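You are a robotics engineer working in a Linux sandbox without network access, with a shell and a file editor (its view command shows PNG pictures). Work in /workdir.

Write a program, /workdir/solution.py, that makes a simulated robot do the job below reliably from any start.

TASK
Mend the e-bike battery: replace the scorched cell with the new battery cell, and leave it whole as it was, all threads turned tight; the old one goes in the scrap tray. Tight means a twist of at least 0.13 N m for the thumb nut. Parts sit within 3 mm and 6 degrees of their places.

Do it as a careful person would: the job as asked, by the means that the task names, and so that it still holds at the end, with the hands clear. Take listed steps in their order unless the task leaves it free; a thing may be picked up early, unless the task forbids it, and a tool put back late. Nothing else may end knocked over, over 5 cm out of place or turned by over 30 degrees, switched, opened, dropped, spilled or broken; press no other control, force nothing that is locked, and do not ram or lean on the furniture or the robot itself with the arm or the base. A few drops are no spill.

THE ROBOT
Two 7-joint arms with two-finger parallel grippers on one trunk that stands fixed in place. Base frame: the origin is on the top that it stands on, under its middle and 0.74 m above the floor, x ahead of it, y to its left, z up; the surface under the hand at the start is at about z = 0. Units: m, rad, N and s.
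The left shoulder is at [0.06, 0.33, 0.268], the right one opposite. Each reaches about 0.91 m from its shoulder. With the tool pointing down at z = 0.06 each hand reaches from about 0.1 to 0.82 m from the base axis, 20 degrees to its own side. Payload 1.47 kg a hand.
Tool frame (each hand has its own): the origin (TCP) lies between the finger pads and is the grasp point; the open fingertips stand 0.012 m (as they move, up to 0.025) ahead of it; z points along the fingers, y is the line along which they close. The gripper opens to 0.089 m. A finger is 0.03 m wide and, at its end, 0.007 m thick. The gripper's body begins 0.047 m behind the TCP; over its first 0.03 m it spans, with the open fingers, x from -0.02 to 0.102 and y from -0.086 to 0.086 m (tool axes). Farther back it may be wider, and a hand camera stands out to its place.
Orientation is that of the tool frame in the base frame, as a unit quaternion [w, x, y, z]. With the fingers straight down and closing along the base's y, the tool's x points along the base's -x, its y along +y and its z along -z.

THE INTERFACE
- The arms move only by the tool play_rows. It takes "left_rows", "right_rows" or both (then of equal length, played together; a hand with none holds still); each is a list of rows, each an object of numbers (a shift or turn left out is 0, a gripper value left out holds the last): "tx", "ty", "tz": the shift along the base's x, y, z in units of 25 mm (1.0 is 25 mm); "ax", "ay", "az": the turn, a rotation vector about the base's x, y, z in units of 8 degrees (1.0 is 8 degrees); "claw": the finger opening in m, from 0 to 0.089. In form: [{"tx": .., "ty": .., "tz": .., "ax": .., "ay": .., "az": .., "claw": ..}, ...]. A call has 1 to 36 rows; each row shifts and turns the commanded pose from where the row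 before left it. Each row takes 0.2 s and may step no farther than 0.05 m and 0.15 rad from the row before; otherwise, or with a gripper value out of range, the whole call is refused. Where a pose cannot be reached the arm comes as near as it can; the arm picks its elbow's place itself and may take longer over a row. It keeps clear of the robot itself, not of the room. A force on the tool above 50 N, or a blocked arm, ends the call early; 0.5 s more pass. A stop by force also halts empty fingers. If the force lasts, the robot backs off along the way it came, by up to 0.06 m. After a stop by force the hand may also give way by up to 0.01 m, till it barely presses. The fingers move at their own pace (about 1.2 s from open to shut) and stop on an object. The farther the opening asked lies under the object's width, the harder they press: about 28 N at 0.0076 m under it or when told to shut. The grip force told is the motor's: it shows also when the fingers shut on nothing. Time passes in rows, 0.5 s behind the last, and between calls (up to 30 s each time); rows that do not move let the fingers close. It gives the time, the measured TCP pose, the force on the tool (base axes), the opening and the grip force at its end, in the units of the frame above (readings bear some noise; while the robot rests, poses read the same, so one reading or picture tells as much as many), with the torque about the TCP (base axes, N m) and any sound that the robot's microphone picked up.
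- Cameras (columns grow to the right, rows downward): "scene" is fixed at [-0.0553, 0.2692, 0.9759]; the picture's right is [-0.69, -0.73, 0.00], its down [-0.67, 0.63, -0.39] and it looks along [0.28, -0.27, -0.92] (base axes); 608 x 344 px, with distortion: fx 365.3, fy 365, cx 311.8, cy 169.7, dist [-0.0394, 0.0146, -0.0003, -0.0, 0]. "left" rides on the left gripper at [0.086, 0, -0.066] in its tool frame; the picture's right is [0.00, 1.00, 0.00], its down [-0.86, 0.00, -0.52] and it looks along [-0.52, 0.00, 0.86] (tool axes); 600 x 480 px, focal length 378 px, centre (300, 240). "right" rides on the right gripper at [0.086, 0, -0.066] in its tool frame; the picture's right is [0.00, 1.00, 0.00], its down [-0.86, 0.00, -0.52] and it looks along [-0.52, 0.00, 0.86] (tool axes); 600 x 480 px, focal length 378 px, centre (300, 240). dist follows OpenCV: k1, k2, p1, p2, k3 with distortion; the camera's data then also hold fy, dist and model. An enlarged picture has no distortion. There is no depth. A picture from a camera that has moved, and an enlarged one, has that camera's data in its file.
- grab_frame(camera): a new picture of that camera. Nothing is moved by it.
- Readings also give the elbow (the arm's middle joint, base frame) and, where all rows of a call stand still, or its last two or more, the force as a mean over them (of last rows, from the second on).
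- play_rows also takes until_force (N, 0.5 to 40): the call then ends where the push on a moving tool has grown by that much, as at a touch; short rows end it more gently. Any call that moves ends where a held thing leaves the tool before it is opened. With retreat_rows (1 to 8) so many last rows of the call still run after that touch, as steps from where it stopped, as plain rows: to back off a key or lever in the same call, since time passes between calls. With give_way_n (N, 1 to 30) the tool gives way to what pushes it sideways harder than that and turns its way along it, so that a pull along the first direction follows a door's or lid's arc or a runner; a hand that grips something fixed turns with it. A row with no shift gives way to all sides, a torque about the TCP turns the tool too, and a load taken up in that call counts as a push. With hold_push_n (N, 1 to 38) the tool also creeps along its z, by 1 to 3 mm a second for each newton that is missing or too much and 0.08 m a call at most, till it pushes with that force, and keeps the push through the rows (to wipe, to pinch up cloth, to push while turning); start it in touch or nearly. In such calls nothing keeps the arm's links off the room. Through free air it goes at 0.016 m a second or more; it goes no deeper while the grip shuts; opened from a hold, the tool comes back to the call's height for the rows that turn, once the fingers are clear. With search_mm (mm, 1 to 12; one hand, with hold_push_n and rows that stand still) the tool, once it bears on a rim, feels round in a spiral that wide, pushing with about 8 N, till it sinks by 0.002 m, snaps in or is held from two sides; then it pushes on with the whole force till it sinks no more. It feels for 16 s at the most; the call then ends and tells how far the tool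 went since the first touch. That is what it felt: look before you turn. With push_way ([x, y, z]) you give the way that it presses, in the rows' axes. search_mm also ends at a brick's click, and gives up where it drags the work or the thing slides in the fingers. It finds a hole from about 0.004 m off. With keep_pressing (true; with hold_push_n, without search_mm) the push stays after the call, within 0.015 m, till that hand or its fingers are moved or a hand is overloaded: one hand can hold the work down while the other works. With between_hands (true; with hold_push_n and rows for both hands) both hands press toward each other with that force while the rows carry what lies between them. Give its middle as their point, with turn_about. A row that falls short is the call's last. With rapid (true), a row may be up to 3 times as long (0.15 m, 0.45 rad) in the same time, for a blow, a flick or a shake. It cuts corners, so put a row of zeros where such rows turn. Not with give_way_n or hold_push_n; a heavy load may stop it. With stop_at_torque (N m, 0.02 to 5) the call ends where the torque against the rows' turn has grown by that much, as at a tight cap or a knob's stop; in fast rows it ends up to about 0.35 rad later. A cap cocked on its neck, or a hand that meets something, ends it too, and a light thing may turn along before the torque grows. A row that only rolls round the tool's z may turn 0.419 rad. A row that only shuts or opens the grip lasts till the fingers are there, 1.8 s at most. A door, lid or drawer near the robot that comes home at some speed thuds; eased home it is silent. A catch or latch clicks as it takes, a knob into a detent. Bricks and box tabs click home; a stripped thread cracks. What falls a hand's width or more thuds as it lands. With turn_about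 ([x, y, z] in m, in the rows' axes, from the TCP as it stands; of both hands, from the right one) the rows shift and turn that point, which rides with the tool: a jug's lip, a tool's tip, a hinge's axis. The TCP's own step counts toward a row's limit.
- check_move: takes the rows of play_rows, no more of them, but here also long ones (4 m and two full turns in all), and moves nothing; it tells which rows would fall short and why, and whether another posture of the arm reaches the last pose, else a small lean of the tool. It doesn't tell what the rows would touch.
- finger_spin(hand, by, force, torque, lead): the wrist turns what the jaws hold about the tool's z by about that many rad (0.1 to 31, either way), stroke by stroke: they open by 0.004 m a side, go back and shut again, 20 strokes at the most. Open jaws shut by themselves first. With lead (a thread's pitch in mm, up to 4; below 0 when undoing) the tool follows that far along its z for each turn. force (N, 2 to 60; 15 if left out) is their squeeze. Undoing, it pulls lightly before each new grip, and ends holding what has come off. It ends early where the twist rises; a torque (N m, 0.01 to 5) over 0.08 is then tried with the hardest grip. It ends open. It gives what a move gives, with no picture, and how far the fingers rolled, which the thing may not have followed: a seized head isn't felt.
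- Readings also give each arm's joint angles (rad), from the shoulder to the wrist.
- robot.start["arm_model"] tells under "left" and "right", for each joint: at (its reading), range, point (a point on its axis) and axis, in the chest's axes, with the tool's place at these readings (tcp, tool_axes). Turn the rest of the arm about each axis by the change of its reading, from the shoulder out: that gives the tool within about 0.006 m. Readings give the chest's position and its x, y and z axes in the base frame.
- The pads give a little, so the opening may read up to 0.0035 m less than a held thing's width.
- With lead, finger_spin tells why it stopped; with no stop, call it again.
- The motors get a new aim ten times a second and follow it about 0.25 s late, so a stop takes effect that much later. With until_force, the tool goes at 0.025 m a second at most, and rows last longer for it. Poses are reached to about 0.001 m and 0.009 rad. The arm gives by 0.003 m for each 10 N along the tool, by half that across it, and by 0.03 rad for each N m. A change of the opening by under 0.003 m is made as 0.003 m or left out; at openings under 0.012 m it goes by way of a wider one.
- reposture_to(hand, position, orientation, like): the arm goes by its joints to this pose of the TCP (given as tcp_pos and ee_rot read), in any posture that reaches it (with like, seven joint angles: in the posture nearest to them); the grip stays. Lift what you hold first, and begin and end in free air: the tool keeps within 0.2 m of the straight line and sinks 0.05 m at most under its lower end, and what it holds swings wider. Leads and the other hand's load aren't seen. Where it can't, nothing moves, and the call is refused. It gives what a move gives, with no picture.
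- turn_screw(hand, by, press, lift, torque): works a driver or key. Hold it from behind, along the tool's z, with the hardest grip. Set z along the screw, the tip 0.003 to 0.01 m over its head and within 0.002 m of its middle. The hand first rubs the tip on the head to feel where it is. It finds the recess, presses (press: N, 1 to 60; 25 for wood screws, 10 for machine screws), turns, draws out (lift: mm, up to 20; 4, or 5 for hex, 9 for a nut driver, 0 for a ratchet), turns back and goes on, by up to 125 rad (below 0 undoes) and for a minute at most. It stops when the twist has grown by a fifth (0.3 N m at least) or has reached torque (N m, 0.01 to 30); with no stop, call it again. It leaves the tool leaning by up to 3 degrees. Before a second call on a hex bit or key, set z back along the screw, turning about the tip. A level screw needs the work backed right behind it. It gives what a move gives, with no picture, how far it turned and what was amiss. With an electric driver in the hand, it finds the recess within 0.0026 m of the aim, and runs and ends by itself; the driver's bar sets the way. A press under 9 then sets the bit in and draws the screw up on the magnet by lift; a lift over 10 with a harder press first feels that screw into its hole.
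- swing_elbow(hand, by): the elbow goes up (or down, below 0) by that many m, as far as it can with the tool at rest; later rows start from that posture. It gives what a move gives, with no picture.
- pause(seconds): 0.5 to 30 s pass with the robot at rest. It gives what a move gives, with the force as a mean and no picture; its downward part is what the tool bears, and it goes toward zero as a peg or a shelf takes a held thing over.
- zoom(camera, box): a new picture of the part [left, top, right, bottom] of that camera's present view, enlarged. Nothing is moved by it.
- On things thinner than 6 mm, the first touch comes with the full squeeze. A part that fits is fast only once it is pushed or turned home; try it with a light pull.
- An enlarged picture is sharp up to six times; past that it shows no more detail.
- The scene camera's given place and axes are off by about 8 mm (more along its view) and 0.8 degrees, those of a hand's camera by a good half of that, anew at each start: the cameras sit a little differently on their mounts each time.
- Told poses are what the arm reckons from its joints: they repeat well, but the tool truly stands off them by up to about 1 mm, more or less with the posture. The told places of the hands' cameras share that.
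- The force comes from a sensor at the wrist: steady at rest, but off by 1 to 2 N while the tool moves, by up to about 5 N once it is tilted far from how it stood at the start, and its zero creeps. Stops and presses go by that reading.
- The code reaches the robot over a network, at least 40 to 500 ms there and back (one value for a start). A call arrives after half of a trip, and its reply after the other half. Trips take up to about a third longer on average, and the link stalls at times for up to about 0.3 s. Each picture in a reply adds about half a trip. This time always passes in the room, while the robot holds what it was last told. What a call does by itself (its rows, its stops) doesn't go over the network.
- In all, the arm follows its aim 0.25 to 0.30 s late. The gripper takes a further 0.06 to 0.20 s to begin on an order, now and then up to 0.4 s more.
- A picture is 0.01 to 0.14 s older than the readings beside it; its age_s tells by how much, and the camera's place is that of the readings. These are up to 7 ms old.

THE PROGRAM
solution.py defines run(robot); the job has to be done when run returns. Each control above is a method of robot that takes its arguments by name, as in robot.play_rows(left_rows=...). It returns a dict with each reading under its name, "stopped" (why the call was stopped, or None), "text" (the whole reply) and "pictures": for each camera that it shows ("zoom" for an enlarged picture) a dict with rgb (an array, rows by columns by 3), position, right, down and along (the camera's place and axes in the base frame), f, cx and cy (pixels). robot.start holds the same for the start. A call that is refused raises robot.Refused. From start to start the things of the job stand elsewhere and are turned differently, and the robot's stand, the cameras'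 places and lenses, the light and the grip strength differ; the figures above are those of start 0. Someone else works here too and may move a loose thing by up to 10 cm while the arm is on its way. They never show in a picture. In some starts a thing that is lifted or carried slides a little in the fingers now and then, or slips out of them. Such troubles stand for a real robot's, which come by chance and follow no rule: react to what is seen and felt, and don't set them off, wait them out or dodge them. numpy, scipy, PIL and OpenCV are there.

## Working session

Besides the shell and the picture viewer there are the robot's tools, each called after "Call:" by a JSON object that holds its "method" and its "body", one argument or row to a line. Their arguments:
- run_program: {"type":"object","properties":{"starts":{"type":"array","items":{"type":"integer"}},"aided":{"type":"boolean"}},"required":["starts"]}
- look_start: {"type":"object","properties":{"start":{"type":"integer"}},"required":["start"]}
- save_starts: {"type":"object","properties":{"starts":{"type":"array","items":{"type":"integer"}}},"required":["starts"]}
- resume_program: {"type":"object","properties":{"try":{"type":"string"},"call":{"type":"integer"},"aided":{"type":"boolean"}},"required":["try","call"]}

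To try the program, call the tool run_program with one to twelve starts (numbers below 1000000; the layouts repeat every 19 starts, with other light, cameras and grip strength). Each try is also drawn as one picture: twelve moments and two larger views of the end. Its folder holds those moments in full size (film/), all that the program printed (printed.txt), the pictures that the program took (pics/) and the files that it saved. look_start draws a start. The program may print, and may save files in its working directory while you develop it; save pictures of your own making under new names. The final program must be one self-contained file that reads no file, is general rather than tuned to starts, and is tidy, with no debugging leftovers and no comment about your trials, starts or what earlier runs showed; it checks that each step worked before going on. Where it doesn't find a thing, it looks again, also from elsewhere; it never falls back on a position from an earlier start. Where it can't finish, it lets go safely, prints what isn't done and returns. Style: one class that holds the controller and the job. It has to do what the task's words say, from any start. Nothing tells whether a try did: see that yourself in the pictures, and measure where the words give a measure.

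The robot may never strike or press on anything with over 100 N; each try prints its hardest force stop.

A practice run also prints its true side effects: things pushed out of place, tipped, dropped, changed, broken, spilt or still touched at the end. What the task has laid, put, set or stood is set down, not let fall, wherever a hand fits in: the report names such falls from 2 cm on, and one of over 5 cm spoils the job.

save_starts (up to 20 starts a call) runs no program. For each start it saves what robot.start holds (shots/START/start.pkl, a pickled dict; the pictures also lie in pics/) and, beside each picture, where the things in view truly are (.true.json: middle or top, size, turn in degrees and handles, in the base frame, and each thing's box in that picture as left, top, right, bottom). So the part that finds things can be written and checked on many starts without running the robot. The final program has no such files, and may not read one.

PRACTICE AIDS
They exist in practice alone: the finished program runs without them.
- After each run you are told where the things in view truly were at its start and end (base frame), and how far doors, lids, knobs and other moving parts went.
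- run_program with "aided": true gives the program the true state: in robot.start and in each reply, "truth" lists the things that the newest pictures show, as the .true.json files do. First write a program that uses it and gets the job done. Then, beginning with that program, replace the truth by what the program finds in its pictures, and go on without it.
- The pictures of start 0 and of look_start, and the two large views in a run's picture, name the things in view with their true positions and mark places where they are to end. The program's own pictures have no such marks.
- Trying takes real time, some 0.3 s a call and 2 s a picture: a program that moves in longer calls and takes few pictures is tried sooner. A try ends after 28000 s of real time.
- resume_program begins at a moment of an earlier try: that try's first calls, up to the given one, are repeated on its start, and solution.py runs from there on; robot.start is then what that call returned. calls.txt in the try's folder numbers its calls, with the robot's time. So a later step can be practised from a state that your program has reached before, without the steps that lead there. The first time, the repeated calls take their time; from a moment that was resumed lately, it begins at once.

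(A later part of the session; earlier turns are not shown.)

View /workdir/tmp/a.png

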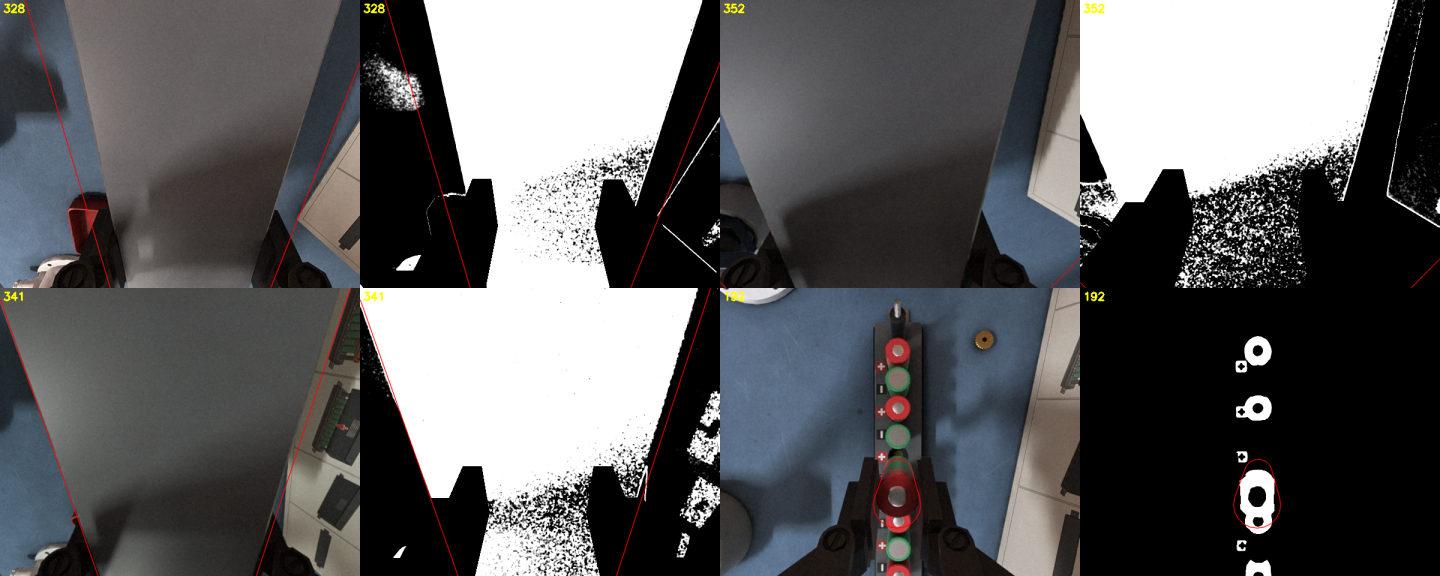

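```bash
cd /workdir && wc -l src/*.py && cat src/a_head.py src/b_motion.py
```

```text
  149 src/a_head.py
  167 src/b_motion.py
  225 src/c_vision.py
  300 src/d_plan.py
  270 src/e_handle.py
  131 src/f_job.py
  102 src/z_dev.py
 1344 total
"""Mend the e-bike battery: swap its scorched cell for the new one and close it up again.

A pose is an array [x, y, z, yaw, tilt] in metres and degrees. For a thing it gives its middle; tilt 0
is upright. For a hand it gives the TCP; tilt 0 is fingers down, with the camera looking toward yaw,
and a tilt above 0 swings the fingers to the camera's side.
"""
import functools
import itertools

import cv2
import numpy as np
from scipy import ndimage
from scipy.optimize import least_squares
from scipy.spatial.transform import Rotation

# The things: size, colour, grip point over the middle, TCP behind the grip point, finger opening.
CELL = dict(size=(0.021, 0.021, 0.07), rise=0.023, behind=0.012, opening=0.042, round=True)
NUT = dict(size=(0.02, 0.02, 0.012), colour='brass', rise=0.0, behind=0.0215, opening=0.04, round=True)
STUD = dict(size=(0.01, 0.01, 0.098), round=True)
THINGS = {
    'cover': dict(size=(0.313, 0.056, 0.092), colour='grey', rise=0.024, behind=0.0, opening=0.089, round=False),
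    'bar': dict(size=(0.293, 0.024, 0.0085), colour='orange', rise=0.0, behind=0.0232, opening=0.045, round=False),
    'first nut': NUT, 'second nut': NUT,
    'new cell': dict(CELL, colour='green'), 'old cell': dict(CELL, colour='brown'),
    'tray': dict(size=(0.11, 0.085, 0.026), colour='red', round=False),
    'base': dict(size=(0.35, 0.056, 0.024), round=False),
    'row': dict(size=(0.24, 0.022, 0.078), round=False),
    'first stud': STUD, 'second stud': STUD,
}
# The battery: where its parts sit (along its axis, height of their middle) and its small measures.
SEATS = {'cover': (0.0, 0.06), 'bar': (0.0, 0.0823), 'first nut': (0.137, 0.093), 'second nut': (-0.137, 0.093)}
FIXTURES = {'base': (0.0, 0.012), 'row': (0.0, 0.039), 'first stud': (0.137, 0.049), 'second stud': (-0.137, 0.049)}
CELL_SITES, CELL_HEIGHT, RED_END = (np.arange(10) - 4.5) * 0.024, 0.043, 0.017
PLATES, PLATE_SIZE = (np.arange(5) - 2) * 0.048, (0.036, 0.0105, 0.0)
THREAD_PITCH, THREAD_LENGTH, TRAY_FLOOR = 0.0008, 0.0045, 0.004
# The hand camera in the tool frame, and the points of an open finger that bound it in the picture.
LENS_PLACE = {'left': (0.0864, 0.0, -0.0669), 'right': (0.0864, 0.0, -0.0663)}
LENS_AXES = np.array([[0.0, -0.85605, -0.5169], [1.0, 0.0, 0.0], [0.0, -0.5169, 0.85605]])
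PAD_EDGE, FINGER_END = np.array([-0.0189, 0.0444, 0.007]), np.array([0.0146, 0.051, 0.012])
# The map of the table, the height above which the hands move freely, and where they look from.
MAP_CORNER, MAP_STEP, MAP_SHAPE = np.array([-0.2, -0.75]), 0.005, (200, 320)
TRAVEL_HEIGHT, CLUTTER_TOP, SAFE_HEIGHT = 0.14, 0.29, 0.36
NODE, YAWS = 4, np.arange(-495, 136, 15)
WRIST, SHOULDER, POST, TURN, WIDE, GIVE = 0.27, 0.268, 0.046, 7.0, 0.089, 0.0005
LOOKOUTS = {
    'left': ((0.38, 0.33, 0), (0.27, 0.1, 0), (0.42, 0.2, 25), (0.41, 0.35, 50), (0.27, 0.45, 10)),
    'right': ((0.38, -0.3, 0), (0.41, -0.36, 50), (0.42, -0.15, 45), (0.4, 0.05, 25), (0.3, 0.17, 25),
              (0.22, 0.02, 0), (0.27, -0.12, 0)),
}
MORE_LOOKOUTS = {
    'left': ((0.15, 0.06, 0), (0.35, 0.05, 50), (0.3, 0.44, 50), (0.33, 0.22, 0), (0.42, 0.42, 0)),
    'right': ((0.1, -0.07, 45), (0.17, 0.08, 45), (0.32, 0.08, 50), (0.42, -0.2, 0), (0.4, -0.42, 15)),
}
# Grips on a lying cell: those that can stand it up, others across it, and those by its ends. Each kind gives the
# hand's turns from the cell's yaw with its tilts, the grip points in the cell's frame, and the finger opening.
LYING_GRIPS = (
    (((180, 45), (180, 60), (0, -35)), ((0, 0, 0.02),), 0.032),
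    ([(turn, tilt) for tilt in (0, 15, -15, 30, 45) for turn in (0, 180)], [(0, 0, z) for z in (0.02, 0, -0.02)], 0.032),
    ([(turn, tilt) for tilt in (0, 15, -15, 30, 45) for turn in (90, -90)], [(0, y, 0) for y in (0, 0.013, -0.013)], WIDE),
)


def pose(place, yaw=0.0, tilt=0.0):
    return np.array([*place[:3], yaw, tilt], float)


def shifted(start, by=(0, 0, 0), yaw=0.0):
    return start + pose(by, yaw)


def raised(start, by):
    return shifted(start, (0, 0, by))


def axes(of):
    """A thing's axes, as columns."""
    yaw, tilt = np.radians(of[3:5])
    return cv2.Rodrigues(np.array([0, 0, yaw]))[0] @ cv2.Rodrigues(np.array([0, tilt, 0]))[0]


def tool_axes(of):
    return axes(of) * [-1, 1, -1]


def backed(tool, by):
    """A tool pose drawn back along its fingers."""
    return shifted(tool, -by * tool_axes(tool)[:, 2])


def placed(points, at):
    return points @ axes(at).T + at[:3]


def wrap(degrees, span=360):
    return (degrees + span / 2) % span - span / 2


def bearing(vector):
    return np.degrees(np.arctan2(vector[1], vector[0]))


def apart(one, other):
    return np.linalg.norm(one[:2] - other[:2])


def ramp(value, zero, one):
    return np.clip((value - zero) / (one - zero), 0, 1)


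def map_cells(points):
    cells = ((points - MAP_CORNER) / MAP_STEP).round().astype(int).clip(0, np.subtract(MAP_SHAPE, 1))
    return cells[..., 0], cells[..., 1]


def node_at(tool):
    return (np.abs(YAWS - tool[3]).argmin(), *np.array(map_cells(tool[:2] + NODE * MAP_STEP / 2)) // NODE)


def box(spans, spacing=1.0):
    """Points that fill a box given by its three (from, to) spans; by default only its corners."""
    ticks = [np.linspace(low, high, int(np.ceil(abs(high - low) / spacing)) + 1) for low, high in spans]
    return np.array(list(itertools.product(*ticks)))


def block(size, spacing=1.0):
    return box([(-side / 2, side / 2) for side in size], spacing)


def filled(boxes):
    return np.concatenate([box(spans, 0.012) for spans in boxes])


def fingertip(width):
    """How far the fingertips stand ahead of the TCP at an opening."""
    return 0.025 - 0.013 * (max(width - 0.02, 0) / 0.069) ** 2


def hand_boxes(width):
    """The boxes in the tool frame that hold the fingers at this opening, and those of the rest of the hand."""
    tip, half = fingertip(width), width / 2
    links = ((0.009, tip - 0.02, tip), (0.016, tip - 0.045, tip - 0.02), (0.028, tip - 0.065, tip - 0.045),
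             (0.047, -0.1, tip - 0.065))
    fingers = [((-0.017, 0.017), (side * half, side * (half + thick)), (back, front))
               for side in (-1, 1) for thick, back, front in links]
    body = [((-0.028, 0.028), (-0.054, 0.054), (-0.13, -0.047)), ((0.028, 0.105), (-0.02, 0.02), (-0.1, -0.047)),
            ((-0.057, -0.028), (-0.02, 0.02), (-0.13, -0.085)), ((-0.045, 0.045), (-0.045, 0.045), (-0.25, -0.13))]
    return fingers, body


class BatteryMender:
    """Controller and job. One hand works at a time; a step that goes wrong raises RuntimeError."""

    def __init__(self, robot):
        self.robot = robot
        self.reading = robot.start
        self.posts = {hand: np.array(robot.start['arm_model'][hand]['point'][0][:2]) for hand in LENS_PLACE}
        self.hand = self.aim = self.aim_axes = self.held = None
        self.lens_error = {hand: np.zeros(6) for hand in LENS_PLACE}
        self.table_tone = {}
        self.grid = MAP_CORNER + MAP_STEP * np.moveaxis(np.indices(MAP_SHAPE), 0, -1)
        self.heights = np.full(MAP_SHAPE, CLUTTER_TOP, np.float32)
        self.places, self.seats, self.lost = {}, {}, []
        self.battery = self.site = None

    # ---- Moving the working hand ----

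    def call(self, control, **arguments):
        try:
            reply = getattr(self.robot, control)(**arguments)
        except self.robot.Refused as refusal:
            raise RuntimeError(f'{control} was refused: {refusal}') from None
        if 'left_tcp_pos' in reply:
            self.reading = reply
        return reply

    def sensed(self, what):
        return np.array(self.reading[f'{self.hand}_{what}'])

    def radial_yaw(self, tool):
        """The yaw at which the wrist stands in the middle of its range."""
        return bearing(backed(tool, WRIST)[:2] - self.posts[self.hand]) - 180

    def unwound(self, tool):
        middle = self.radial_yaw(tool)
        return pose(tool, middle + wrap(tool[3] - middle), tool[4])

    def as_pose(self, place, matrix):
        yaw = bearing(matrix[:, 1]) - 90
        fingers = matrix[:, 2] @ tool_axes(pose(place, yaw))
        tool = pose(place, yaw, np.degrees(np.arctan2(fingers[0], fingers[2])))
        if self.aim is None:
            return self.unwound(tool)
        return pose(place, self.aim[3] + wrap(yaw - self.aim[3]), tool[4])

    def follow(self, view=None):
        """Take the measured pose, from the readings or more finely from a view, as the commanded one."""
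        if view:
            place, matrix = view['tcp'], view['tool']
        else:
            place, matrix = self.sensed('tcp_pos'), Rotation.from_quat(np.roll(self.sensed('ee_rot'), -1)).as_matrix()
        self.aim, self.aim_axes = self.as_pose(place, matrix), matrix

    @staticmethod
    def between(start, goal, step, turn):
        span = goal - start
        count = int(np.ceil(max(1, np.linalg.norm(span[:3]) / step - 0.1, np.linalg.norm(span[3:]) / turn - 0.02)))
        return [start + span * (k + 1) / count for k in range(count)]

    def rows(self, path, step, turn):
        """Rows through the poses of a path; a plain number in it is a finger opening, None a short rest."""
        rows, here, here_axes = [], self.aim, self.aim_axes
        for goal in path:
            if not isinstance(goal, np.ndarray):
                rows.append({} if goal is None else {'claw': goal})
                continue
            for there in self.between(here, goal, step, turn):
                there_axes = tool_axes(there)
                spin = np.degrees(Rotation.from_matrix(there_axes @ here_axes.T).as_rotvec())
                values = np.r_[(there - here)[:3] / 0.025, spin / 8].round(5).tolist()
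                rows.append(dict(zip(('tx', 'ty', 'tz', 'ax', 'ay', 'az'), values)))
                here, here_axes = there, there_axes
        return rows

    def pace(self):
        return 0.025 if self.held else 0.04

    def move(self, *path, step=None, turn=TURN, slack=0.012, **guard):
        """Follow a path and check the outcome. Tells whether it ran to its end, which a guard may prevent."""
        rows = self.rows(path, step or self.pace(), turn)
        for goal in path:
            if isinstance(goal, np.ndarray):
                self.aim, self.aim_axes = goal, tool_axes(goal)
        for first in range(0, len(rows), 36):
            reply = self.call('play_rows', **{self.hand + '_rows': rows[first:first + 36]}, **guard)
            stopped, cut_short = reply['stopped'], 'out of reach' in reply['text']
            if stopped or cut_short:
                break
        if not stopped and self.lag() > 0.004:
            self.call('pause', seconds=0.5)
        short = self.lag() > slack
        if stopped or cut_short or self.lag() > 0.004 and np.linalg.norm(self.sensed('force')) < 7:
            self.follow()
        self.check_load()
        if stopped and not guard:
            raise RuntimeError(f'the {self.hand} hand was stopped on its way')
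        if short and not stopped:
            raise RuntimeError(f'the {self.hand} arm fell short')
        return not stopped

    def lag(self):
        return np.linalg.norm(self.sensed('tcp_pos') - self.aim[:3])

    def touch_down(self, goal, force=3.0):
        """Sink toward a pose till the hand feels a touch. Tells how far above the pose it came to rest."""
        self.move(raised(goal, -0.018), step=0.004, until_force=force)
        return self.aim[2] - goal[2]

    def feel_for_hole(self):
        """Feel round till the held part sinks into its seat, then stop leaning on it."""
        self.move(*[None] * 3, slack=1, hold_push_n=8, search_mm=5, push_way=[0, 0, -1])
        self.follow()
        relaxed, self.aim = self.aim, shifted(self.aim, -GIVE * self.sensed('force') * (not self.reading['stopped']))
        self.move(relaxed)

    def check_load(self):
        if self.held and self.sensed('grip_width') < self.held['width'] - 0.006:
            name, self.places[self.held['name']] = self.held['name'], self.load_pose()
            self.held = None
            self.lost.append(name)
            raise RuntimeError(f'the {name} slipped out of the fingers')

    def load_pose(self):
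        middle, twist = self.aim[:3] + tool_axes(self.aim) @ self.held['offset'], self.held['twist']
        return pose(middle, self.aim[3] + twist, -90 if twist else self.aim[4] - self.held['tilt'])

    def tool_for(self, place):
        """The tool pose that brings the held thing to a place."""
        tool = pose(place, place[3] - self.held['twist'], place[4] + self.held['tilt'])
        return shifted(tool, -tool_axes(tool) @ self.held['offset'])

    def reposture(self, heading, reach, height, joints):
        """Go by the joints to a pose straight out from the shoulder; heading is in degrees."""
        place = self.posts[self.hand] + reach * np.array([np.cos(np.radians(heading)), np.sin(np.radians(heading))])
        goal = pose((*place, height), heading - 180)
        self.call('reposture_to', hand=self.hand, position=goal[:3].tolist(), like=joints,
                  orientation=np.roll(Rotation.from_matrix(tool_axes(goal)).as_quat(), 1).tolist())
        self.aim = None
        self.follow()

    def stand_ready(self):
        """Lift the hand clear and bring the arm into its plain posture, elbow up."""
        ready = pose((*(self.posts[self.hand] + [0.32, 0]), SAFE_HEIGHT), -180)
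        if self.aim[2] < CLUTTER_TOP:
            self.approach([[ready]])
        if self.aim[2] < SAFE_HEIGHT - 0.01:
            self.move(raised(self.aim, SAFE_HEIGHT - self.aim[2]), slack=0.1)
        self.reposture(0, 0.32, SAFE_HEIGHT + 0.02, [0, -0.5, 0, 2.1, 0, 1.5, 0])

    def get_set(self, opening):
        """Before taking a thing: undo any swing of the elbow, and open the fingers."""
        if abs(self.sensed('joint angles')[2]) > 0.7:
            self.stand_ready()
        self.move(opening)

    def work_with(self, hand):
        """Change hands. The left arm rests high, with the bulge of its shoulder turned away from the battery."""
        if hand == self.hand:
            return
        if self.hand:
            self.stand_ready()
        if self.hand == 'left':
            self.reposture(20, 0.37, 0.56, [1.75, -0.1, -2.1, 0.9, 0, 2.25, 0])
        self.hand, self.aim = hand, None
        self.follow()
        self.stand_ready()
```

```bash
cd /workdir && cat src/c_vision.py src/d_plan.py
```

```text
    # ---- Seeing ----

    def snapshot(self, hand, picture):
        """A picture with the tool's pose, and with its colours told relative to those of the blue table."""
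        told = Rotation.from_matrix(np.stack([picture[key] for key in ('right', 'down', 'along')], 1)).as_matrix()
        tool = told @ LENS_AXES.T
        light = np.log(cv2.GaussianBlur(picture['rgb'].astype(np.float32), (0, 0), 0.9) + 4)
        tone = np.dstack([light[..., 0] - light[..., 1], light[..., 2] - light[..., 1], light.mean(axis=2)])
        some = tone[::4, ::4].reshape(-1, 3)
        some = some[some[:, 2] > 3.5]
        if hand not in self.table_tone:
            blueness = some[:, 1] - some[:, 0]
            self.table_tone[hand] = np.median(some[blueness > np.percentile(blueness, 95) - 0.1], axis=0)
        for _ in range(3):
            alike = np.linalg.norm(some[:, :2] - self.table_tone[hand][:2], axis=1) < 0.08
            if alike.mean() > 0.03:
                self.table_tone[hand] = np.median(some[alike], axis=0)
        return dict(hand=hand, rgb=picture['rgb'], tone=tone - self.table_tone[hand], tool=tool,
                    tcp=picture['position'] - tool @ LENS_PLACE[hand], width=self.reading[hand + '_grip_width'],
                    f=picture['f'], centre=np.array([picture['cx'], picture['cy']]) - 0.5)

    def lens(self, hand, error=None):
        """The camera's true place and axes in the tool frame."""
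        error = self.lens_error[hand] if error is None else error
        return LENS_PLACE[hand] + LENS_AXES @ error[:3], LENS_AXES @ Rotation.from_rotvec(error[3:]).as_matrix()

    def calibrate(self, views):
        """Find how a camera sits on its mount from where the open fingertips show in its pictures."""
        hand, top = views[0]['hand'], 260
        grey = np.percentile([view['rgb'][top:].max(axis=2) for view in views], 70, axis=0).astype(np.float32)
        dark = cv2.resize(grey, None, fx=4, fy=4) < 0.62 * np.median(grey[:40])
        labels = ndimage.label(ndimage.binary_opening(dark, iterations=6))[0]
        marks = []
        for side, column in ((-1, 80), (1, 520)):
            rows, columns = np.nonzero(labels == labels[4 * 170, 4 * column])
            end = np.sort(rows)[30]
            inner = side * np.sort(side * columns[rows < end + 400])[30]
            marks.append(np.array([inner + 0.5, end + 0.5]) / 4 + [-0.5, top - 0.5])

        def misfit(error):
            origin, lens_axes = self.lens(hand, error)
            view = dict(views[0], origin=origin, axes=lens_axes)
            shown = [np.diag(self.project(view, np.array([PAD_EDGE, FINGER_END]) * [1, side, 1])) for side in (-1, 1)]
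            return np.r_[np.ravel(np.subtract(shown, marks)) / 0.5, error[:3] / 0.003, error[3:] / 0.005]

        error = least_squares(misfit, np.zeros(6), x_scale=0.001).x
        if np.linalg.norm(error[:3]) < 0.02:
            self.lens_error[hand] = error

    def develop(self, view):
        """Give a snapshot the camera's true pose and the mask of what the fingers leave free, and map it."""
        origin, lens_axes = self.lens(view['hand'])
        view.update(origin=view['tcp'] + view['tool'] @ origin, axes=view['tool'] @ lens_axes, masks={})
        free = np.ones(view['rgb'].shape[:2], np.uint8)
        for spans in hand_boxes(view['width'] - 0.001)[0]:
            pixels = self.project(view, box(spans) @ view['tool'].T + view['tcp'])
            cv2.fillConvexPoly(free, cv2.convexHull(pixels.clip(-5000, 5000).astype(np.int32)), 0)
        view['free'] = free.astype(np.float32)
        self.carve(view)
        return view

    def grab(self):
        return self.snapshot(self.hand, self.call('grab_frame', camera=self.hand)['pictures'][self.hand])

    def look(self):
        """Take a picture with the hand in free air, which also tells finely where the hand stands."""
        view = self.develop(self.grab())
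        self.follow(view)
        return view

    @staticmethod
    def project(view, points):
        local = (points - view['origin']) @ view['axes']
        return local[..., :2] / np.maximum(local[..., 2:], 1e-4) * view['f'] + view['centre']

    @staticmethod
    def sample(image, pixels):
        return ndimage.map_coordinates(image, [pixels[..., 1], pixels[..., 0]], order=1)

    def mask(self, view, colour):
        """How surely each pixel has a colour, from 0 to 1. A plus joins colours."""
        if '+' in colour:
            return np.minimum(1, sum(self.mask(view, part) for part in colour.split('+')))
        if colour not in view['masks']:
            red, blue, light = np.moveaxis(view['tone'], -1, 0)
            off_table = ramp(np.hypot(red, blue), 0.09, 0.16)
            hue, depth = np.degrees(np.arctan2(blue + 0.17, red - 0.22)), np.hypot(blue + 0.17, red - 0.22)

            def tinted(middle, spread, least):
                return ramp(np.abs(wrap(hue - middle)), spread + 4, spread - 4) * ramp(depth, least - 0.1, least + 0.1)

            view['masks'][colour] = (view['free'] * {
                'table': lambda: (1 - off_table) * ramp(light, -1.5, -1.3),
                'grey': lambda: off_table * ramp(depth, 0.2, 0.14) * ramp(blue, -0.23, -0.2) * ramp(light, -1.7, -1.5),
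                'green': lambda: tinted(-165, 35, 0.4),
                'red': lambda: tinted(0, 25, 0.33),
                'orange': lambda: tinted(-46, 18, 0.4),
                'brass': lambda: np.maximum(tinted(-78, 24, 0.2), off_table * ramp(light, 0.45, 0.65)),
                'wood': lambda: tinted(-48, 20, 0.3) * ramp(light, -1.4, -1.2),
                'brown': lambda: tinted(-45, 35, 0.17) * ramp(light, -0.3, -0.5),
            }[colour]()).astype(np.float32)
        return view['masks'][colour]

    def carve(self, view):
        """Lower the height map to the rays along which the view sees bare table, or the flat wooden block."""
        for colour, level, holes in (('table', 0, 1), ('wood', 0.03, 25)):
            bare = cv2.morphologyEx((self.mask(view, colour) > 0.5).astype(np.uint8), cv2.MORPH_OPEN, np.ones((3, 3)))
            _, labels, patches, _ = cv2.connectedComponentsWithStats(bare)
            bare = (bare * (patches[labels, cv2.CC_STAT_AREA] > 2500)).astype(np.float32)
            bare = cv2.erode(cv2.dilate(bare, np.ones((holes, holes))), np.ones((holes + 6, holes + 6)))
            for z in np.arange(level, CLUTTER_TOP, 0.01):
                higher = (self.heights > z + 0.005) & (self.heights < 1)
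                pixels = self.project(view, np.c_[self.grid[higher], np.full(higher.sum(), z)])
                self.heights[higher] = np.where(self.sample(bare, pixels) > 0.9, z, self.heights[higher])

    def candidates(self, name, views, near, radius):
        """Places within a radius, at the height and tilt of near, where the views show a thing's colours."""
        thing, step = THINGS[name], 0.004
        points = block(np.maximum(np.subtract(thing['size'], 0.008), 0), step)
        colours = np.where((name == 'new cell') & (points[:, 2] > thing['size'][2] / 2 - RED_END), 'red', thing['colour'])
        points = placed(points, pose((0, 0, near[2]), 0, near[4]))
        layers = np.linspace(points[:, 2].min(), points[:, 2].max(), 1 + 2 * (np.ptp(points[:, 2]) > 0.03))
        layer = np.abs(points[:, 2:] - layers).argmin(axis=1)
        rim = int(np.abs(points[:, :2]).max() / step) + 8
        count = int(radius / step) + rim
        grid = near[:2] + step * (np.moveaxis(np.indices((2 * count + 1,) * 2), 0, -1) - count)
        parts = []
        for index, colour in sorted(set(zip(layer, colours))):
            inside = points[(layer == index) & (colours == colour)]
            level = np.dstack([grid, np.full(grid.shape[:2], inside[:, 2].mean())])
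            hits, misses = (sum(self.sample(self.mask(view, shade), self.project(view, level)) for view in views)
                            for shade in (colour, 'table'))
            parts.append((inside, ((hits - 2 * misses) / (hits + 2 * misses + 0.3)).astype(np.float32)))
        yaws = [0] if thing['round'] and not near[4] else range(0, 360 if near[4] else 180, 4)
        scores = np.zeros((len(yaws), *grid.shape[:2]))
        for score, yaw in zip(scores, yaws):
            for inside, evidence in parts:
                body = np.zeros((2 * rim + 1,) * 2, np.float32)
                body[tuple((placed(inside, pose((0, 0, 0), yaw))[:, :2] / step + rim).round().astype(int).T)] = 1
                ring = cv2.dilate(body, np.ones((11, 11))) - cv2.dilate(body, np.ones((5, 5)))
                score += (cv2.filter2D(evidence, -1, body / body.sum())
                          - cv2.filter2D(np.maximum(evidence, 0), -1, 0.7 * ring / ring.sum())) / len(parts)
        best = np.where(np.linalg.norm(grid - near[:2], axis=2) <= radius, scores.max(axis=0), -1)
        for _ in range(5):
            peak = np.unravel_index(best.argmax(), best.shape)
            if best[peak] < 0.12:
                return
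            yaw = yaws[scores[:, peak[0], peak[1]].argmax()]
            yield pose((*grid[peak], near[2]), near[3] + wrap(yaw - near[3], 360 if near[4] else 180), near[4])
            best[np.linalg.norm(grid - grid[peak], axis=2) < max(0.03, thing['size'][0] / 3)] = -1

    @staticmethod
    def outlines(name):
        """The convex pieces that show a thing's pose: their corners, and 1 if its colour is inside, else -1."""
        size = THINGS[name]['size']
        if THINGS[name]['round']:
            turns = np.linspace(0, 2 * np.pi, 20, endpoint=False)
            ends = (0.6, 1) if 'nut' in name else (-1, 1)
            return [(np.array([[np.cos(a), np.sin(a), end] for a in turns for end in ends]) * size / 2, 1)]
        plates = [(block(PLATE_SIZE) + [x, 0, size[2] / 2], -1) for x in PLATES if name == 'bar']
        return [(block(size), 1)] + plates

    def edges(self, view, name, at, reach):
        """Points of a thing's outline in view, with the normals there and where along them the edge is seen."""
        colour = THINGS[name]['colour'] + ('+red' if name == 'new cell' else '')
        towards = Rotation.align_vectors([at[:3] - view['origin']], [[0, 0, 1]])[0].as_matrix()
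        found = []
        for corners, sign in self.outlines(name):
            flat = self.project(dict(view, axes=towards), placed(corners, at)).astype(np.float32)
            loop = corners[cv2.convexHull(flat, clockwise=False, returnPoints=False)[:, 0]]
            for start, end in zip(loop, np.roll(loop, -1, axis=0)):
                count = int(np.linalg.norm(end - start) / 0.002) + 1
                found += [(start + (end - start) * (k + 0.5) / count, (end - start) * sign) for k in range(count)]
        points, runs = np.moveaxis(np.array(found), 1, 0)
        pixels = self.project(view, placed(points, at))
        tangents = self.project(view, placed(points + 1e-3 * runs, at)) - pixels
        normals = tangents[:, ::-1] * [1, -1] / (np.linalg.norm(tangents, axis=1)[:, None] + 1e-12)
        probes = pixels[:, None] + normals[:, None] * np.arange(-reach, reach + 1)[:, None]
        shown = self.sample(view['free'], probes).min(axis=1) > 0.99
        profile = self.sample(self.mask(view, colour), probes[shown])
        sharp = (profile[:, :2].max(axis=1) > 0.7) & (profile[:, -2:].min(axis=1) < 0.3)
        offsets = np.where(sharp, profile.sum(axis=1) - reach - 0.5, np.nan)
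        return points[shown], normals[shown], pixels[shown] + normals[shown] * offsets[:, None]

    def fit(self, name, views, at, in_hand=False, with_ends=False):
        """Fit a thing's outline to the views. Gives its pose and the share of the outline that they bear out."""
        forward, up = pose(axes(at)[:, 0]), pose((0, 0, 1))
        ways = [forward, up, pose((0, 0, 0), 0, 300)] if in_hand else [pose((1, 0, 0)), pose((0, 1, 0))]
        if not in_hand and (at[4] or not THINGS[name]['round']):
            ways.append(pose((0, 0, 0), 300))
        for reach in (12, 8, 5, 4):
            edges = [self.edges(view, name, at, reach) for view in views]

            def misfit(change):
                return np.concatenate([
                    ((self.project(view, placed(points, at + change @ ways)) - seen) * normals).sum(axis=1)
                    for view, (points, normals, seen) in zip(views, edges)])

            change = least_squares(lambda change: np.r_[np.nan_to_num(misfit(change)), change / 0.01],
                                   np.zeros(len(ways)), loss='soft_l1', x_scale=0.001).x
            borne = np.abs(misfit(change)) < 2.5
            at = at + change @ ways
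        shares = [borne.sum() / max(len(borne), 12)]
        if with_ends:
            ends = np.abs(np.concatenate([points[:, 0] for points, _, _ in edges])) > THINGS[name]['size'][0] / 2 - 1e-4
            shares.append(1.5 * borne[ends].sum() / max(ends.sum(), 6))
        return at, min(shares)

    def likeliest(self, name, views, places):
        """Of some poses of a thing, the one whose outline the views bear out best."""
        def support(place):
            seen = np.concatenate([self.edges(view, name, place, 9)[2][:, 0] for view in views])
            return np.isfinite(seen).sum() - 5 * np.isnan(seen).sum()

        return max(places, key=support)

    def sunk(self, view, at):
        """How far along its axis a cell lies under a pose, going by where its red end begins. None if unseen."""
        spine, heights = axes(at)[:, 2], np.arange(-0.012, 0.05, 0.0005)
        side = np.cross(spine, np.cross(view['origin'] - at[:3], spine))
        line = at[:3] + side / np.linalg.norm(side) * CELL['size'][0] / 2 + heights[:, None] * spine
        red = self.sample(self.mask(view, 'red'), self.project(view, line)) > 0.5
        starts = [k for k in range(8, len(red) - 12) if red[k:k + 12].all() and not red[k - 8:k].any()]
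        return CELL['size'][2] / 2 - RED_END - heights[starts[0]] if starts else None

    # ---- Finding things ----

    def on_battery(self, place, margin=0.0):
        along, across = (place[:2] - self.battery[:2]) @ axes(self.battery)[:2, :2]
        return abs(along) < 0.16 + margin and abs(across) < 0.028 + margin

    def rests(self, name, near):
        """The ways in which a thing may lie around a place, each with a test of where that can be."""
        length, _, height = THINGS[name]['size']

        def on_table(place):
            taken = [other for key, other in self.places.items() if key != name and THINGS[key] is THINGS[name]]
            return not (self.battery is not None and self.on_battery(place)
                        or any(apart(place, other) < 0.012 for other in taken))

        if name in SEATS and (self.battery is None or self.on_battery(near, 0.05)):
            yield pose((*near[:2], SEATS[name][1]), near[3]), lambda place: self.battery is None or self.on_battery(place)
        yield pose((*near[:2], height / 2), near[3]), on_table
        if 'cell' in name:
            yield pose((*near[:2], length / 2), near[3], -90), on_table

    def in_sight(self, name, place, views):
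< truncated lines 248-289 >
...     self.places[name] = place

    def survey(self):
        """Look the table over with both hands, map it and find the battery, the tray and the new cell."""
        shots = [self.snapshot(hand, self.robot.start['pictures'][hand]) for hand in LENS_PLACE]
        self.work_with('right')
        for hand in ('left', 'right'):
            self.work_with(hand)
            self.move(THINGS['cover']['opening'])
            for lookout in LOOKOUTS[hand]:
                self.move(self.lookout(*lookout), step=0.045, slack=0.1)
                shots.append(self.grab())
            self.calibrate([shot for shot in shots if shot['hand'] == hand])
        views = [self.develop(shot) for shot in shots]
        table = np.zeros(MAP_SHAPE, np.uint8)
        cv2.fillConvexPoly(table, cv2.convexHull(cv2.findNonZero((self.heights == 0).astype(np.uint8))), 1)
        self.heights[(table == 0) & ((self.grid[..., 0] > 0.56) | (np.abs(self.grid[..., 1]) > 0.57))] = 1.0
        for post in ([0, 0], *self.posts.values()):
            around = np.linalg.norm(self.grid - post, axis=2) < 0.13
            self.heights[around] = np.minimum(self.heights[around], 0.03)
        for name in ('cover', 'tray', 'new cell'):
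            place = self.spot(name, views, pose((0.3, 0.05, 0), -90), 0.8, 0.2)
            if place is None:
                self.find(name)
            else:
                self.places[name] = place
            self.heights[self.footprint(name, self.places[name], 0.02)] = 0
            if name == 'cover':
                self.set_battery(self.places[name])

    def set_battery(self, middle):
        self.battery = pose((*middle[:2], 0), middle[3])
        self.places.update({name: self.on_axis(*seat) for name, seat in FIXTURES.items()})

    def on_axis(self, along, height):
        return pose(placed(np.array([along, 0, height]), self.battery), self.battery[3])

    def inspect_row(self):
        """Look at the open row from the side. Gives the view and how much of a colour each cell shows at a height."""
        self.work_with('right')
        views = [self.on_axis(0, 0.19) + pose(side * out * axes(self.battery)[:, 1], -90 * side)
                 for out in (0.05, 0.01) for side in (1, -1)]
        self.must(self.approach([view] for view in views), 'the cells cannot be looked at')
        view = self.look()
        side = np.sign((view['origin'] - self.battery[:3]) @ axes(self.battery)[:, 1])

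        def share(colour, low, high):
            patch = box([(-0.003, 0.003), (side * 0.0102, side * 0.0102), (low, high)], 0.001)
            points = placed(patch + CELL_SITES[:, None, None] * [1, 0, 0], self.battery)
            return self.sample(self.mask(view, colour), self.project(view, points)).mean(axis=1)

        return view, share

    def cell_in_seat(self, name):
        """The pose of a cell if it stands at the scorched one's site; its red end tells how deep it sits."""
        seat = pose((*self.seats[name][:2], CELL_HEIGHT), self.battery[3])
        view, share = self.inspect_row()
        sunk = self.sunk(view, seat)
        if sunk is None or share(THINGS[name]['colour'], 0.04, 0.054)[self.site] < 0.4:
            return None
        return raised(seat, -sunk)

    # ---- Keeping clear ----

    def footprint(self, name, place, margin=0.0):
        corners = placed(block(np.add(THINGS[name]['size'], 2 * margin)), place)
        cells = ((corners[:, :2] - MAP_CORNER) / MAP_STEP).round().astype(np.int32)[:, ::-1]
        return cv2.fillConvexPoly(np.zeros(MAP_SHAPE, np.uint8), cv2.convexHull(np.ascontiguousarray(cells)), 1) > 0

    def ground(self, ignore=(), margin=2):
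        """How high whatever stands on the table reaches, with a margin of some map cells all round."""
        heights = self.heights.copy()
        for name, place in self.places.items():
            if name not in ignore:
                top = placed(block(THINGS[name]['size']), place)[:, 2].max()
                heights = np.maximum(heights, top * self.footprint(name, place))
        for post in ([0, 0], *self.posts.values()):
            heights[np.linalg.norm(self.grid - post, axis=2) < POST] = CLUTTER_TOP
        return ndimage.maximum_filter(heights, 2 * margin + 1)

    def parts_on_battery(self):
        return tuple(name for name, place in self.places.items() if self.on_battery(place))

    def hull(self, width):
        """Points of the hand and of what it holds, in the tool frame."""
        points = [filled(sum(hand_boxes(width), []))]
        if self.held:
            thing = THINGS[self.held['name']]
            load = block(np.add(thing['size'], 0 if thing['round'] else [0.01, 0.01, 0]), 0.012)
            points.append((placed(load, self.load_pose()) - self.aim[:3]) @ tool_axes(self.aim))
        return np.concatenate(points)

    @staticmethod
    def floor(tool, hull, ground):
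        """How low the TCP can go at a pose."""
        points = hull @ tool_axes(tool).T
        return (ground[map_cells(points[:, :2] + tool[:2])] - points[:, 2]).max()

    def within_reach(self, tool, spare=0.0):
        """A rough test of whether the wrist is neither too near to the shoulder nor too far, nor fully wound."""
        wrist = backed(tool, WRIST)[:3] - [*self.posts[self.hand], SHOULDER]
        return (np.hypot(*wrist[:2]) > 0.2 + spare and np.linalg.norm(wrist) < 0.73 - spare
                and abs(wrap(tool[3] - self.radial_yaw(tool))) < 178 - 600 * spare)

    def clear(self, path, hull, ground, gap):
        """Whether the hand stays in the arm's reach and a gap above the ground along a path."""
        tools = path[:1] + [tool for leg in zip(path, path[1:]) for tool in self.between(*leg, 0.015, 8)]
        return all(self.within_reach(tool) and tool[2] - self.floor(tool, hull, ground) >= gap for tool in reversed(tools))

    def travel_costs(self, hull, ground, tilt):
        """For each yaw and each node of a coarse map, the cost of getting there by a short, low way within reach."""
        nodes, rim = self.grid[::NODE, ::NODE], 70
        padded, tolls = np.pad(ground, rim, 'edge'), []
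        for yaw in YAWS:
            tool = pose((0, 0, 0), yaw, tilt)
            points = hull @ tool_axes(tool).T
            points = points[np.argsort(points[:, 2])]
            cells, lowest = np.unique((points[:, :2] / MAP_STEP / 2).round().astype(int) * 2 + rim, axis=0, return_index=True)
            floor = np.zeros(nodes.shape[:2], np.float32)
            for (i, j), z in zip(cells, points[lowest, 2]):
                np.maximum(floor, padded[i:i + MAP_SHAPE[0]:NODE, j:j + MAP_SHAPE[1]:NODE] - z, out=floor)
            climb = (np.maximum(floor + points[0, 2] - (0 if self.held else 0.1), 0) / 0.05) ** 2
            wrists = nodes + backed(tool, WRIST)[:2]
            x, y = np.moveaxis(wrists - self.posts[self.hand], -1, 0)
            cramped = np.min([np.linalg.norm(wrists - post, axis=2) for post in self.posts.values()], axis=0) < 0.23
            stretch = np.hypot(np.hypot(x, y), floor + 0.03 + backed(tool, WRIST)[2] - SHOULDER)
            tolls.append(1 + climb + 0.3 * ndimage.maximum_filter(climb, 3) + 30 * cramped
                         + 30 * (stretch > 0.7) + 300 * (np.abs(yaw - bearing((x, y)) + 180) > 170))
        tolls, costs = np.array(tolls, np.float32), np.full(np.shape(tolls), np.inf, np.float32)
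        costs[node_at(self.aim)] = 0
        for _ in range(100):
            costs = np.minimum(costs, ndimage.minimum_filter(costs, 3) + tolls)
        return costs

    def cheapest_way(self, goal, costs):
        """The smoothed chain of poses that leads from the hand to a goal at the least cost."""
        chain, home = [np.array(node_at(goal))], node_at(self.aim)
        while 0 < costs[tuple(chain[-1])] < np.inf:
            around = (chain[-1] + box([(-1, 1)] * 3).astype(int)).clip(0, np.subtract(costs.shape, 1))
            chain.append(around[np.argmin(costs[tuple(around.T)] + 0.01 * np.linalg.norm(around - home, axis=1))])
        chain = ndimage.uniform_filter1d(np.array(chain[::-1], float), 3, axis=0, mode='nearest')
        tilts = np.linspace(self.aim[4], goal[4], len(chain))
        return [self.aim, *(pose((*(MAP_CORNER + NODE * MAP_STEP * node[1:]), 0), np.interp(node[0], range(len(YAWS)), YAWS), tilt)
                            for node, tilt in zip(chain[1:-1], tilts[1:])), goal]

    def headroom(self):
        """The gap to keep under the hand and its load; a tall load may slide down in the fingers."""
        return 0.032 if self.held and THINGS[self.held['name']]['size'][2] > 0.05 else 0.015

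    def lifted(self, corners, hull, ground):
        """Poses a row apart through the corners of a way. A load rises late and sinks early, so it is carried low."""
        start, goal, legs = corners[0], corners[-1], np.diff(corners, axis=0)
        rows = np.maximum(np.linalg.norm(legs[:, :2], axis=1) / self.pace(), np.linalg.norm(legs[:, 3:], axis=1) / TURN)
        marks = np.r_[0, np.cumsum(rows + 1e-6)]
        samples = np.linspace(0, marks[-1], 2 * int(np.ceil(marks[-1])) + 1)
        tools = np.stack([np.interp(samples, marks, values) for values in np.transpose(corners)], 1)
        needs = ndimage.maximum_filter1d([self.floor(tool, hull, ground) + self.headroom() for tool in tools], 5)
        if not self.held:
            needs = np.maximum(needs, np.linspace(start[2], goal[2], len(needs))).clip(TRAVEL_HEIGHT * (apart(start, goal) > 0.02))
        needs[[0, -1]] = np.maximum(needs[[0, -1]], [start[2], goal[2]])
        tools[:, 2] = np.minimum(np.maximum.accumulate(needs), np.maximum.accumulate(needs[::-1])[::-1])
        return [*tools[::2], goal]

    def routes(self, goal, hull, ground, costs):
        """Ways from the hand's pose to a goal. The straight one comes first unless it has to climb."""
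        straight = self.lifted([self.aim, goal], hull, ground)
        level = max(tool[2] for tool in straight) < max(straight[0][2], straight[-2][2]) + 0.03
        if level:
            yield straight
        yield self.lifted(self.cheapest_way(goal, costs((self.aim[4] + goal[4]) // 10 * 5)), hull, ground)
        if not level:
            yield straight

    def reachable(self, path):
        """The robot's own word on a path: True, False, or None if its last pose is beyond the arm altogether."""
        rows = next(rows for rows in (self.rows(path, 0.05 * k, 20 * k) for k in range(1, 20)) if len(rows) <= 36)
        text = self.call('check_move', **{self.hand + '_rows': rows})['text']
        return None if 'no clear posture' in text else 'fall short' not in text

    def approach(self, works, ignore=(), opening=None):
        """Go to the start of the first work, a list of poses, that is clear and in reach, and give that work.

        The things named in ignore are no obstacle to the fingers at the work, which is tested at the given opening.
        On the way, the hand keeps above any place that the tray or the new cell may have been moved to.
        """
        hull, ground = self.hull(self.sensed('grip_width')), self.ground()
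        tests = ((self.hull(opening) if opening else hull, self.ground(ignore, 1), -0.001),
                 (filled(hand_boxes(0)[1]), self.ground((), 1), -0.001))
        wary = np.max([ground] + [THINGS[name]['size'][2] * self.footprint(name, place, 0.1) for name, place
                                  in self.places.items() if name in ('tray', 'new cell') and name not in ignore], axis=0)
        costs = functools.lru_cache(lambda tilt: self.travel_costs(hull, wary, tilt))
        for work in works:
            work = [shifted(tool, yaw=self.unwound(work[0])[3] - work[0][3]) for tool in work]
            if not all(self.clear(work, *test) for test in tests) or not self.clear(work[:1], hull, ground, 0.006):
                continue
            for way in self.routes(work[0], hull, wary, costs):
                verdict = self.reachable(way[:-2:len(way) // 16 + 1] + way[-2:] + work[1:])
                if verdict:
                    self.move(way[0], None, *way[1:-1], None, way[-1])
                    return work
                if verdict is None:
                    break
        return None

    def free_places(self, name, tilt=0.0):
        """Places on the table to set a thing down at, best first: roomy, away from loose things and not far off."""
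        thing, ground = THINGS[name], self.ground()
        length, width, height = np.ptp(placed(block(thing['size']), pose((0, 0, 0), 0, tilt)), axis=0)
        if 'nut' in name and self.on_battery(self.places['bar']):
            for lane in itertools.islice(self.free_places('bar'), 1):
                ground = np.maximum(ground, 0.01 * self.footprint('bar', lane, 0.02))
        loose = np.any([self.footprint(*entry) for entry in self.places.items() if not self.on_battery(entry[1])], axis=0)
        if 'new cell' in self.places:
            loose[map_cells(np.linspace(self.places['new cell'][:2], self.battery[:2], 50))] = True
        room, leeway = (ndimage.distance_transform_edt(free) * MAP_STEP for free in (ground == 0, ~loose))
        merit = np.where(room > width / 2 + 0.015, ramp(room - width / 2, 0, 0.06) + 0.6 * ramp(leeway, 0, 0.15), -np.inf)
        spots = self.grid[::2, ::2].reshape(-1, 2)
        spots = spots[(np.abs(np.linalg.norm(spots - self.posts['right'], axis=1) - 0.45) < 0.16) & (spots[:, 0] > 0.1)
                      & (np.linalg.norm(spots - self.posts['left'], axis=1) > 0.23)]
        yaws = self.battery[3] + np.arange(-180, 180, 15)
        spines = np.linspace(-0.5, 0.5, 15)[:, None] * (length - width) * [[axes(pose((0, 0, 0), yaw))[:2, 0]] for yaw in yaws]
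        wrists = spots[:, None] - self.posts[self.hand] + [
            backed(self.tool_for(pose((0, 0, 0), yaw, tilt)), WRIST)[:2] for yaw in yaws]
        wound = np.abs(wrap(yaws - self.held['twist'] - bearing(np.moveaxis(wrists, -1, 0)) + 180))
        askew = wound if thing['round'] else np.abs(yaws - self.battery[3])
        worth = (merit[map_cells(spots[:, None, None] + spines)].min(axis=2) - 9 * ramp(wound, 110, 170) - askew / 400
                 - 9 * ramp(np.abs(np.linalg.norm(wrists, axis=2) - 0.45), 0.17, 0.23)
                 - 0.75 * sum(np.linalg.norm(spots - end[:2], axis=1) for end in (self.battery, self.aim))[:, None])
        hull, tried = filled(sum(hand_boxes(thing['opening']), [])), []
        for index in np.argsort(-worth, axis=None)[:(worth > -3).sum()]:
            place = pose((*spots[index // len(yaws)], height / 2), yaws[index % len(yaws)], tilt)
            grips = self.lying_grips(place, *LYING_GRIPS[0][:2]) if tilt else [[raised(place, thing['rise'] + thing['behind'])]]
            if (all(apart(place, other) > 0.04 or abs(wrap(place[3] - other[3])) > 40 for other in tried) and any(
                    self.floor(grip, hull, ground) < grip[2] and self.within_reach(grip, 0.03) for grip, in grips)):
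                tried.append(place)
                yield place
```

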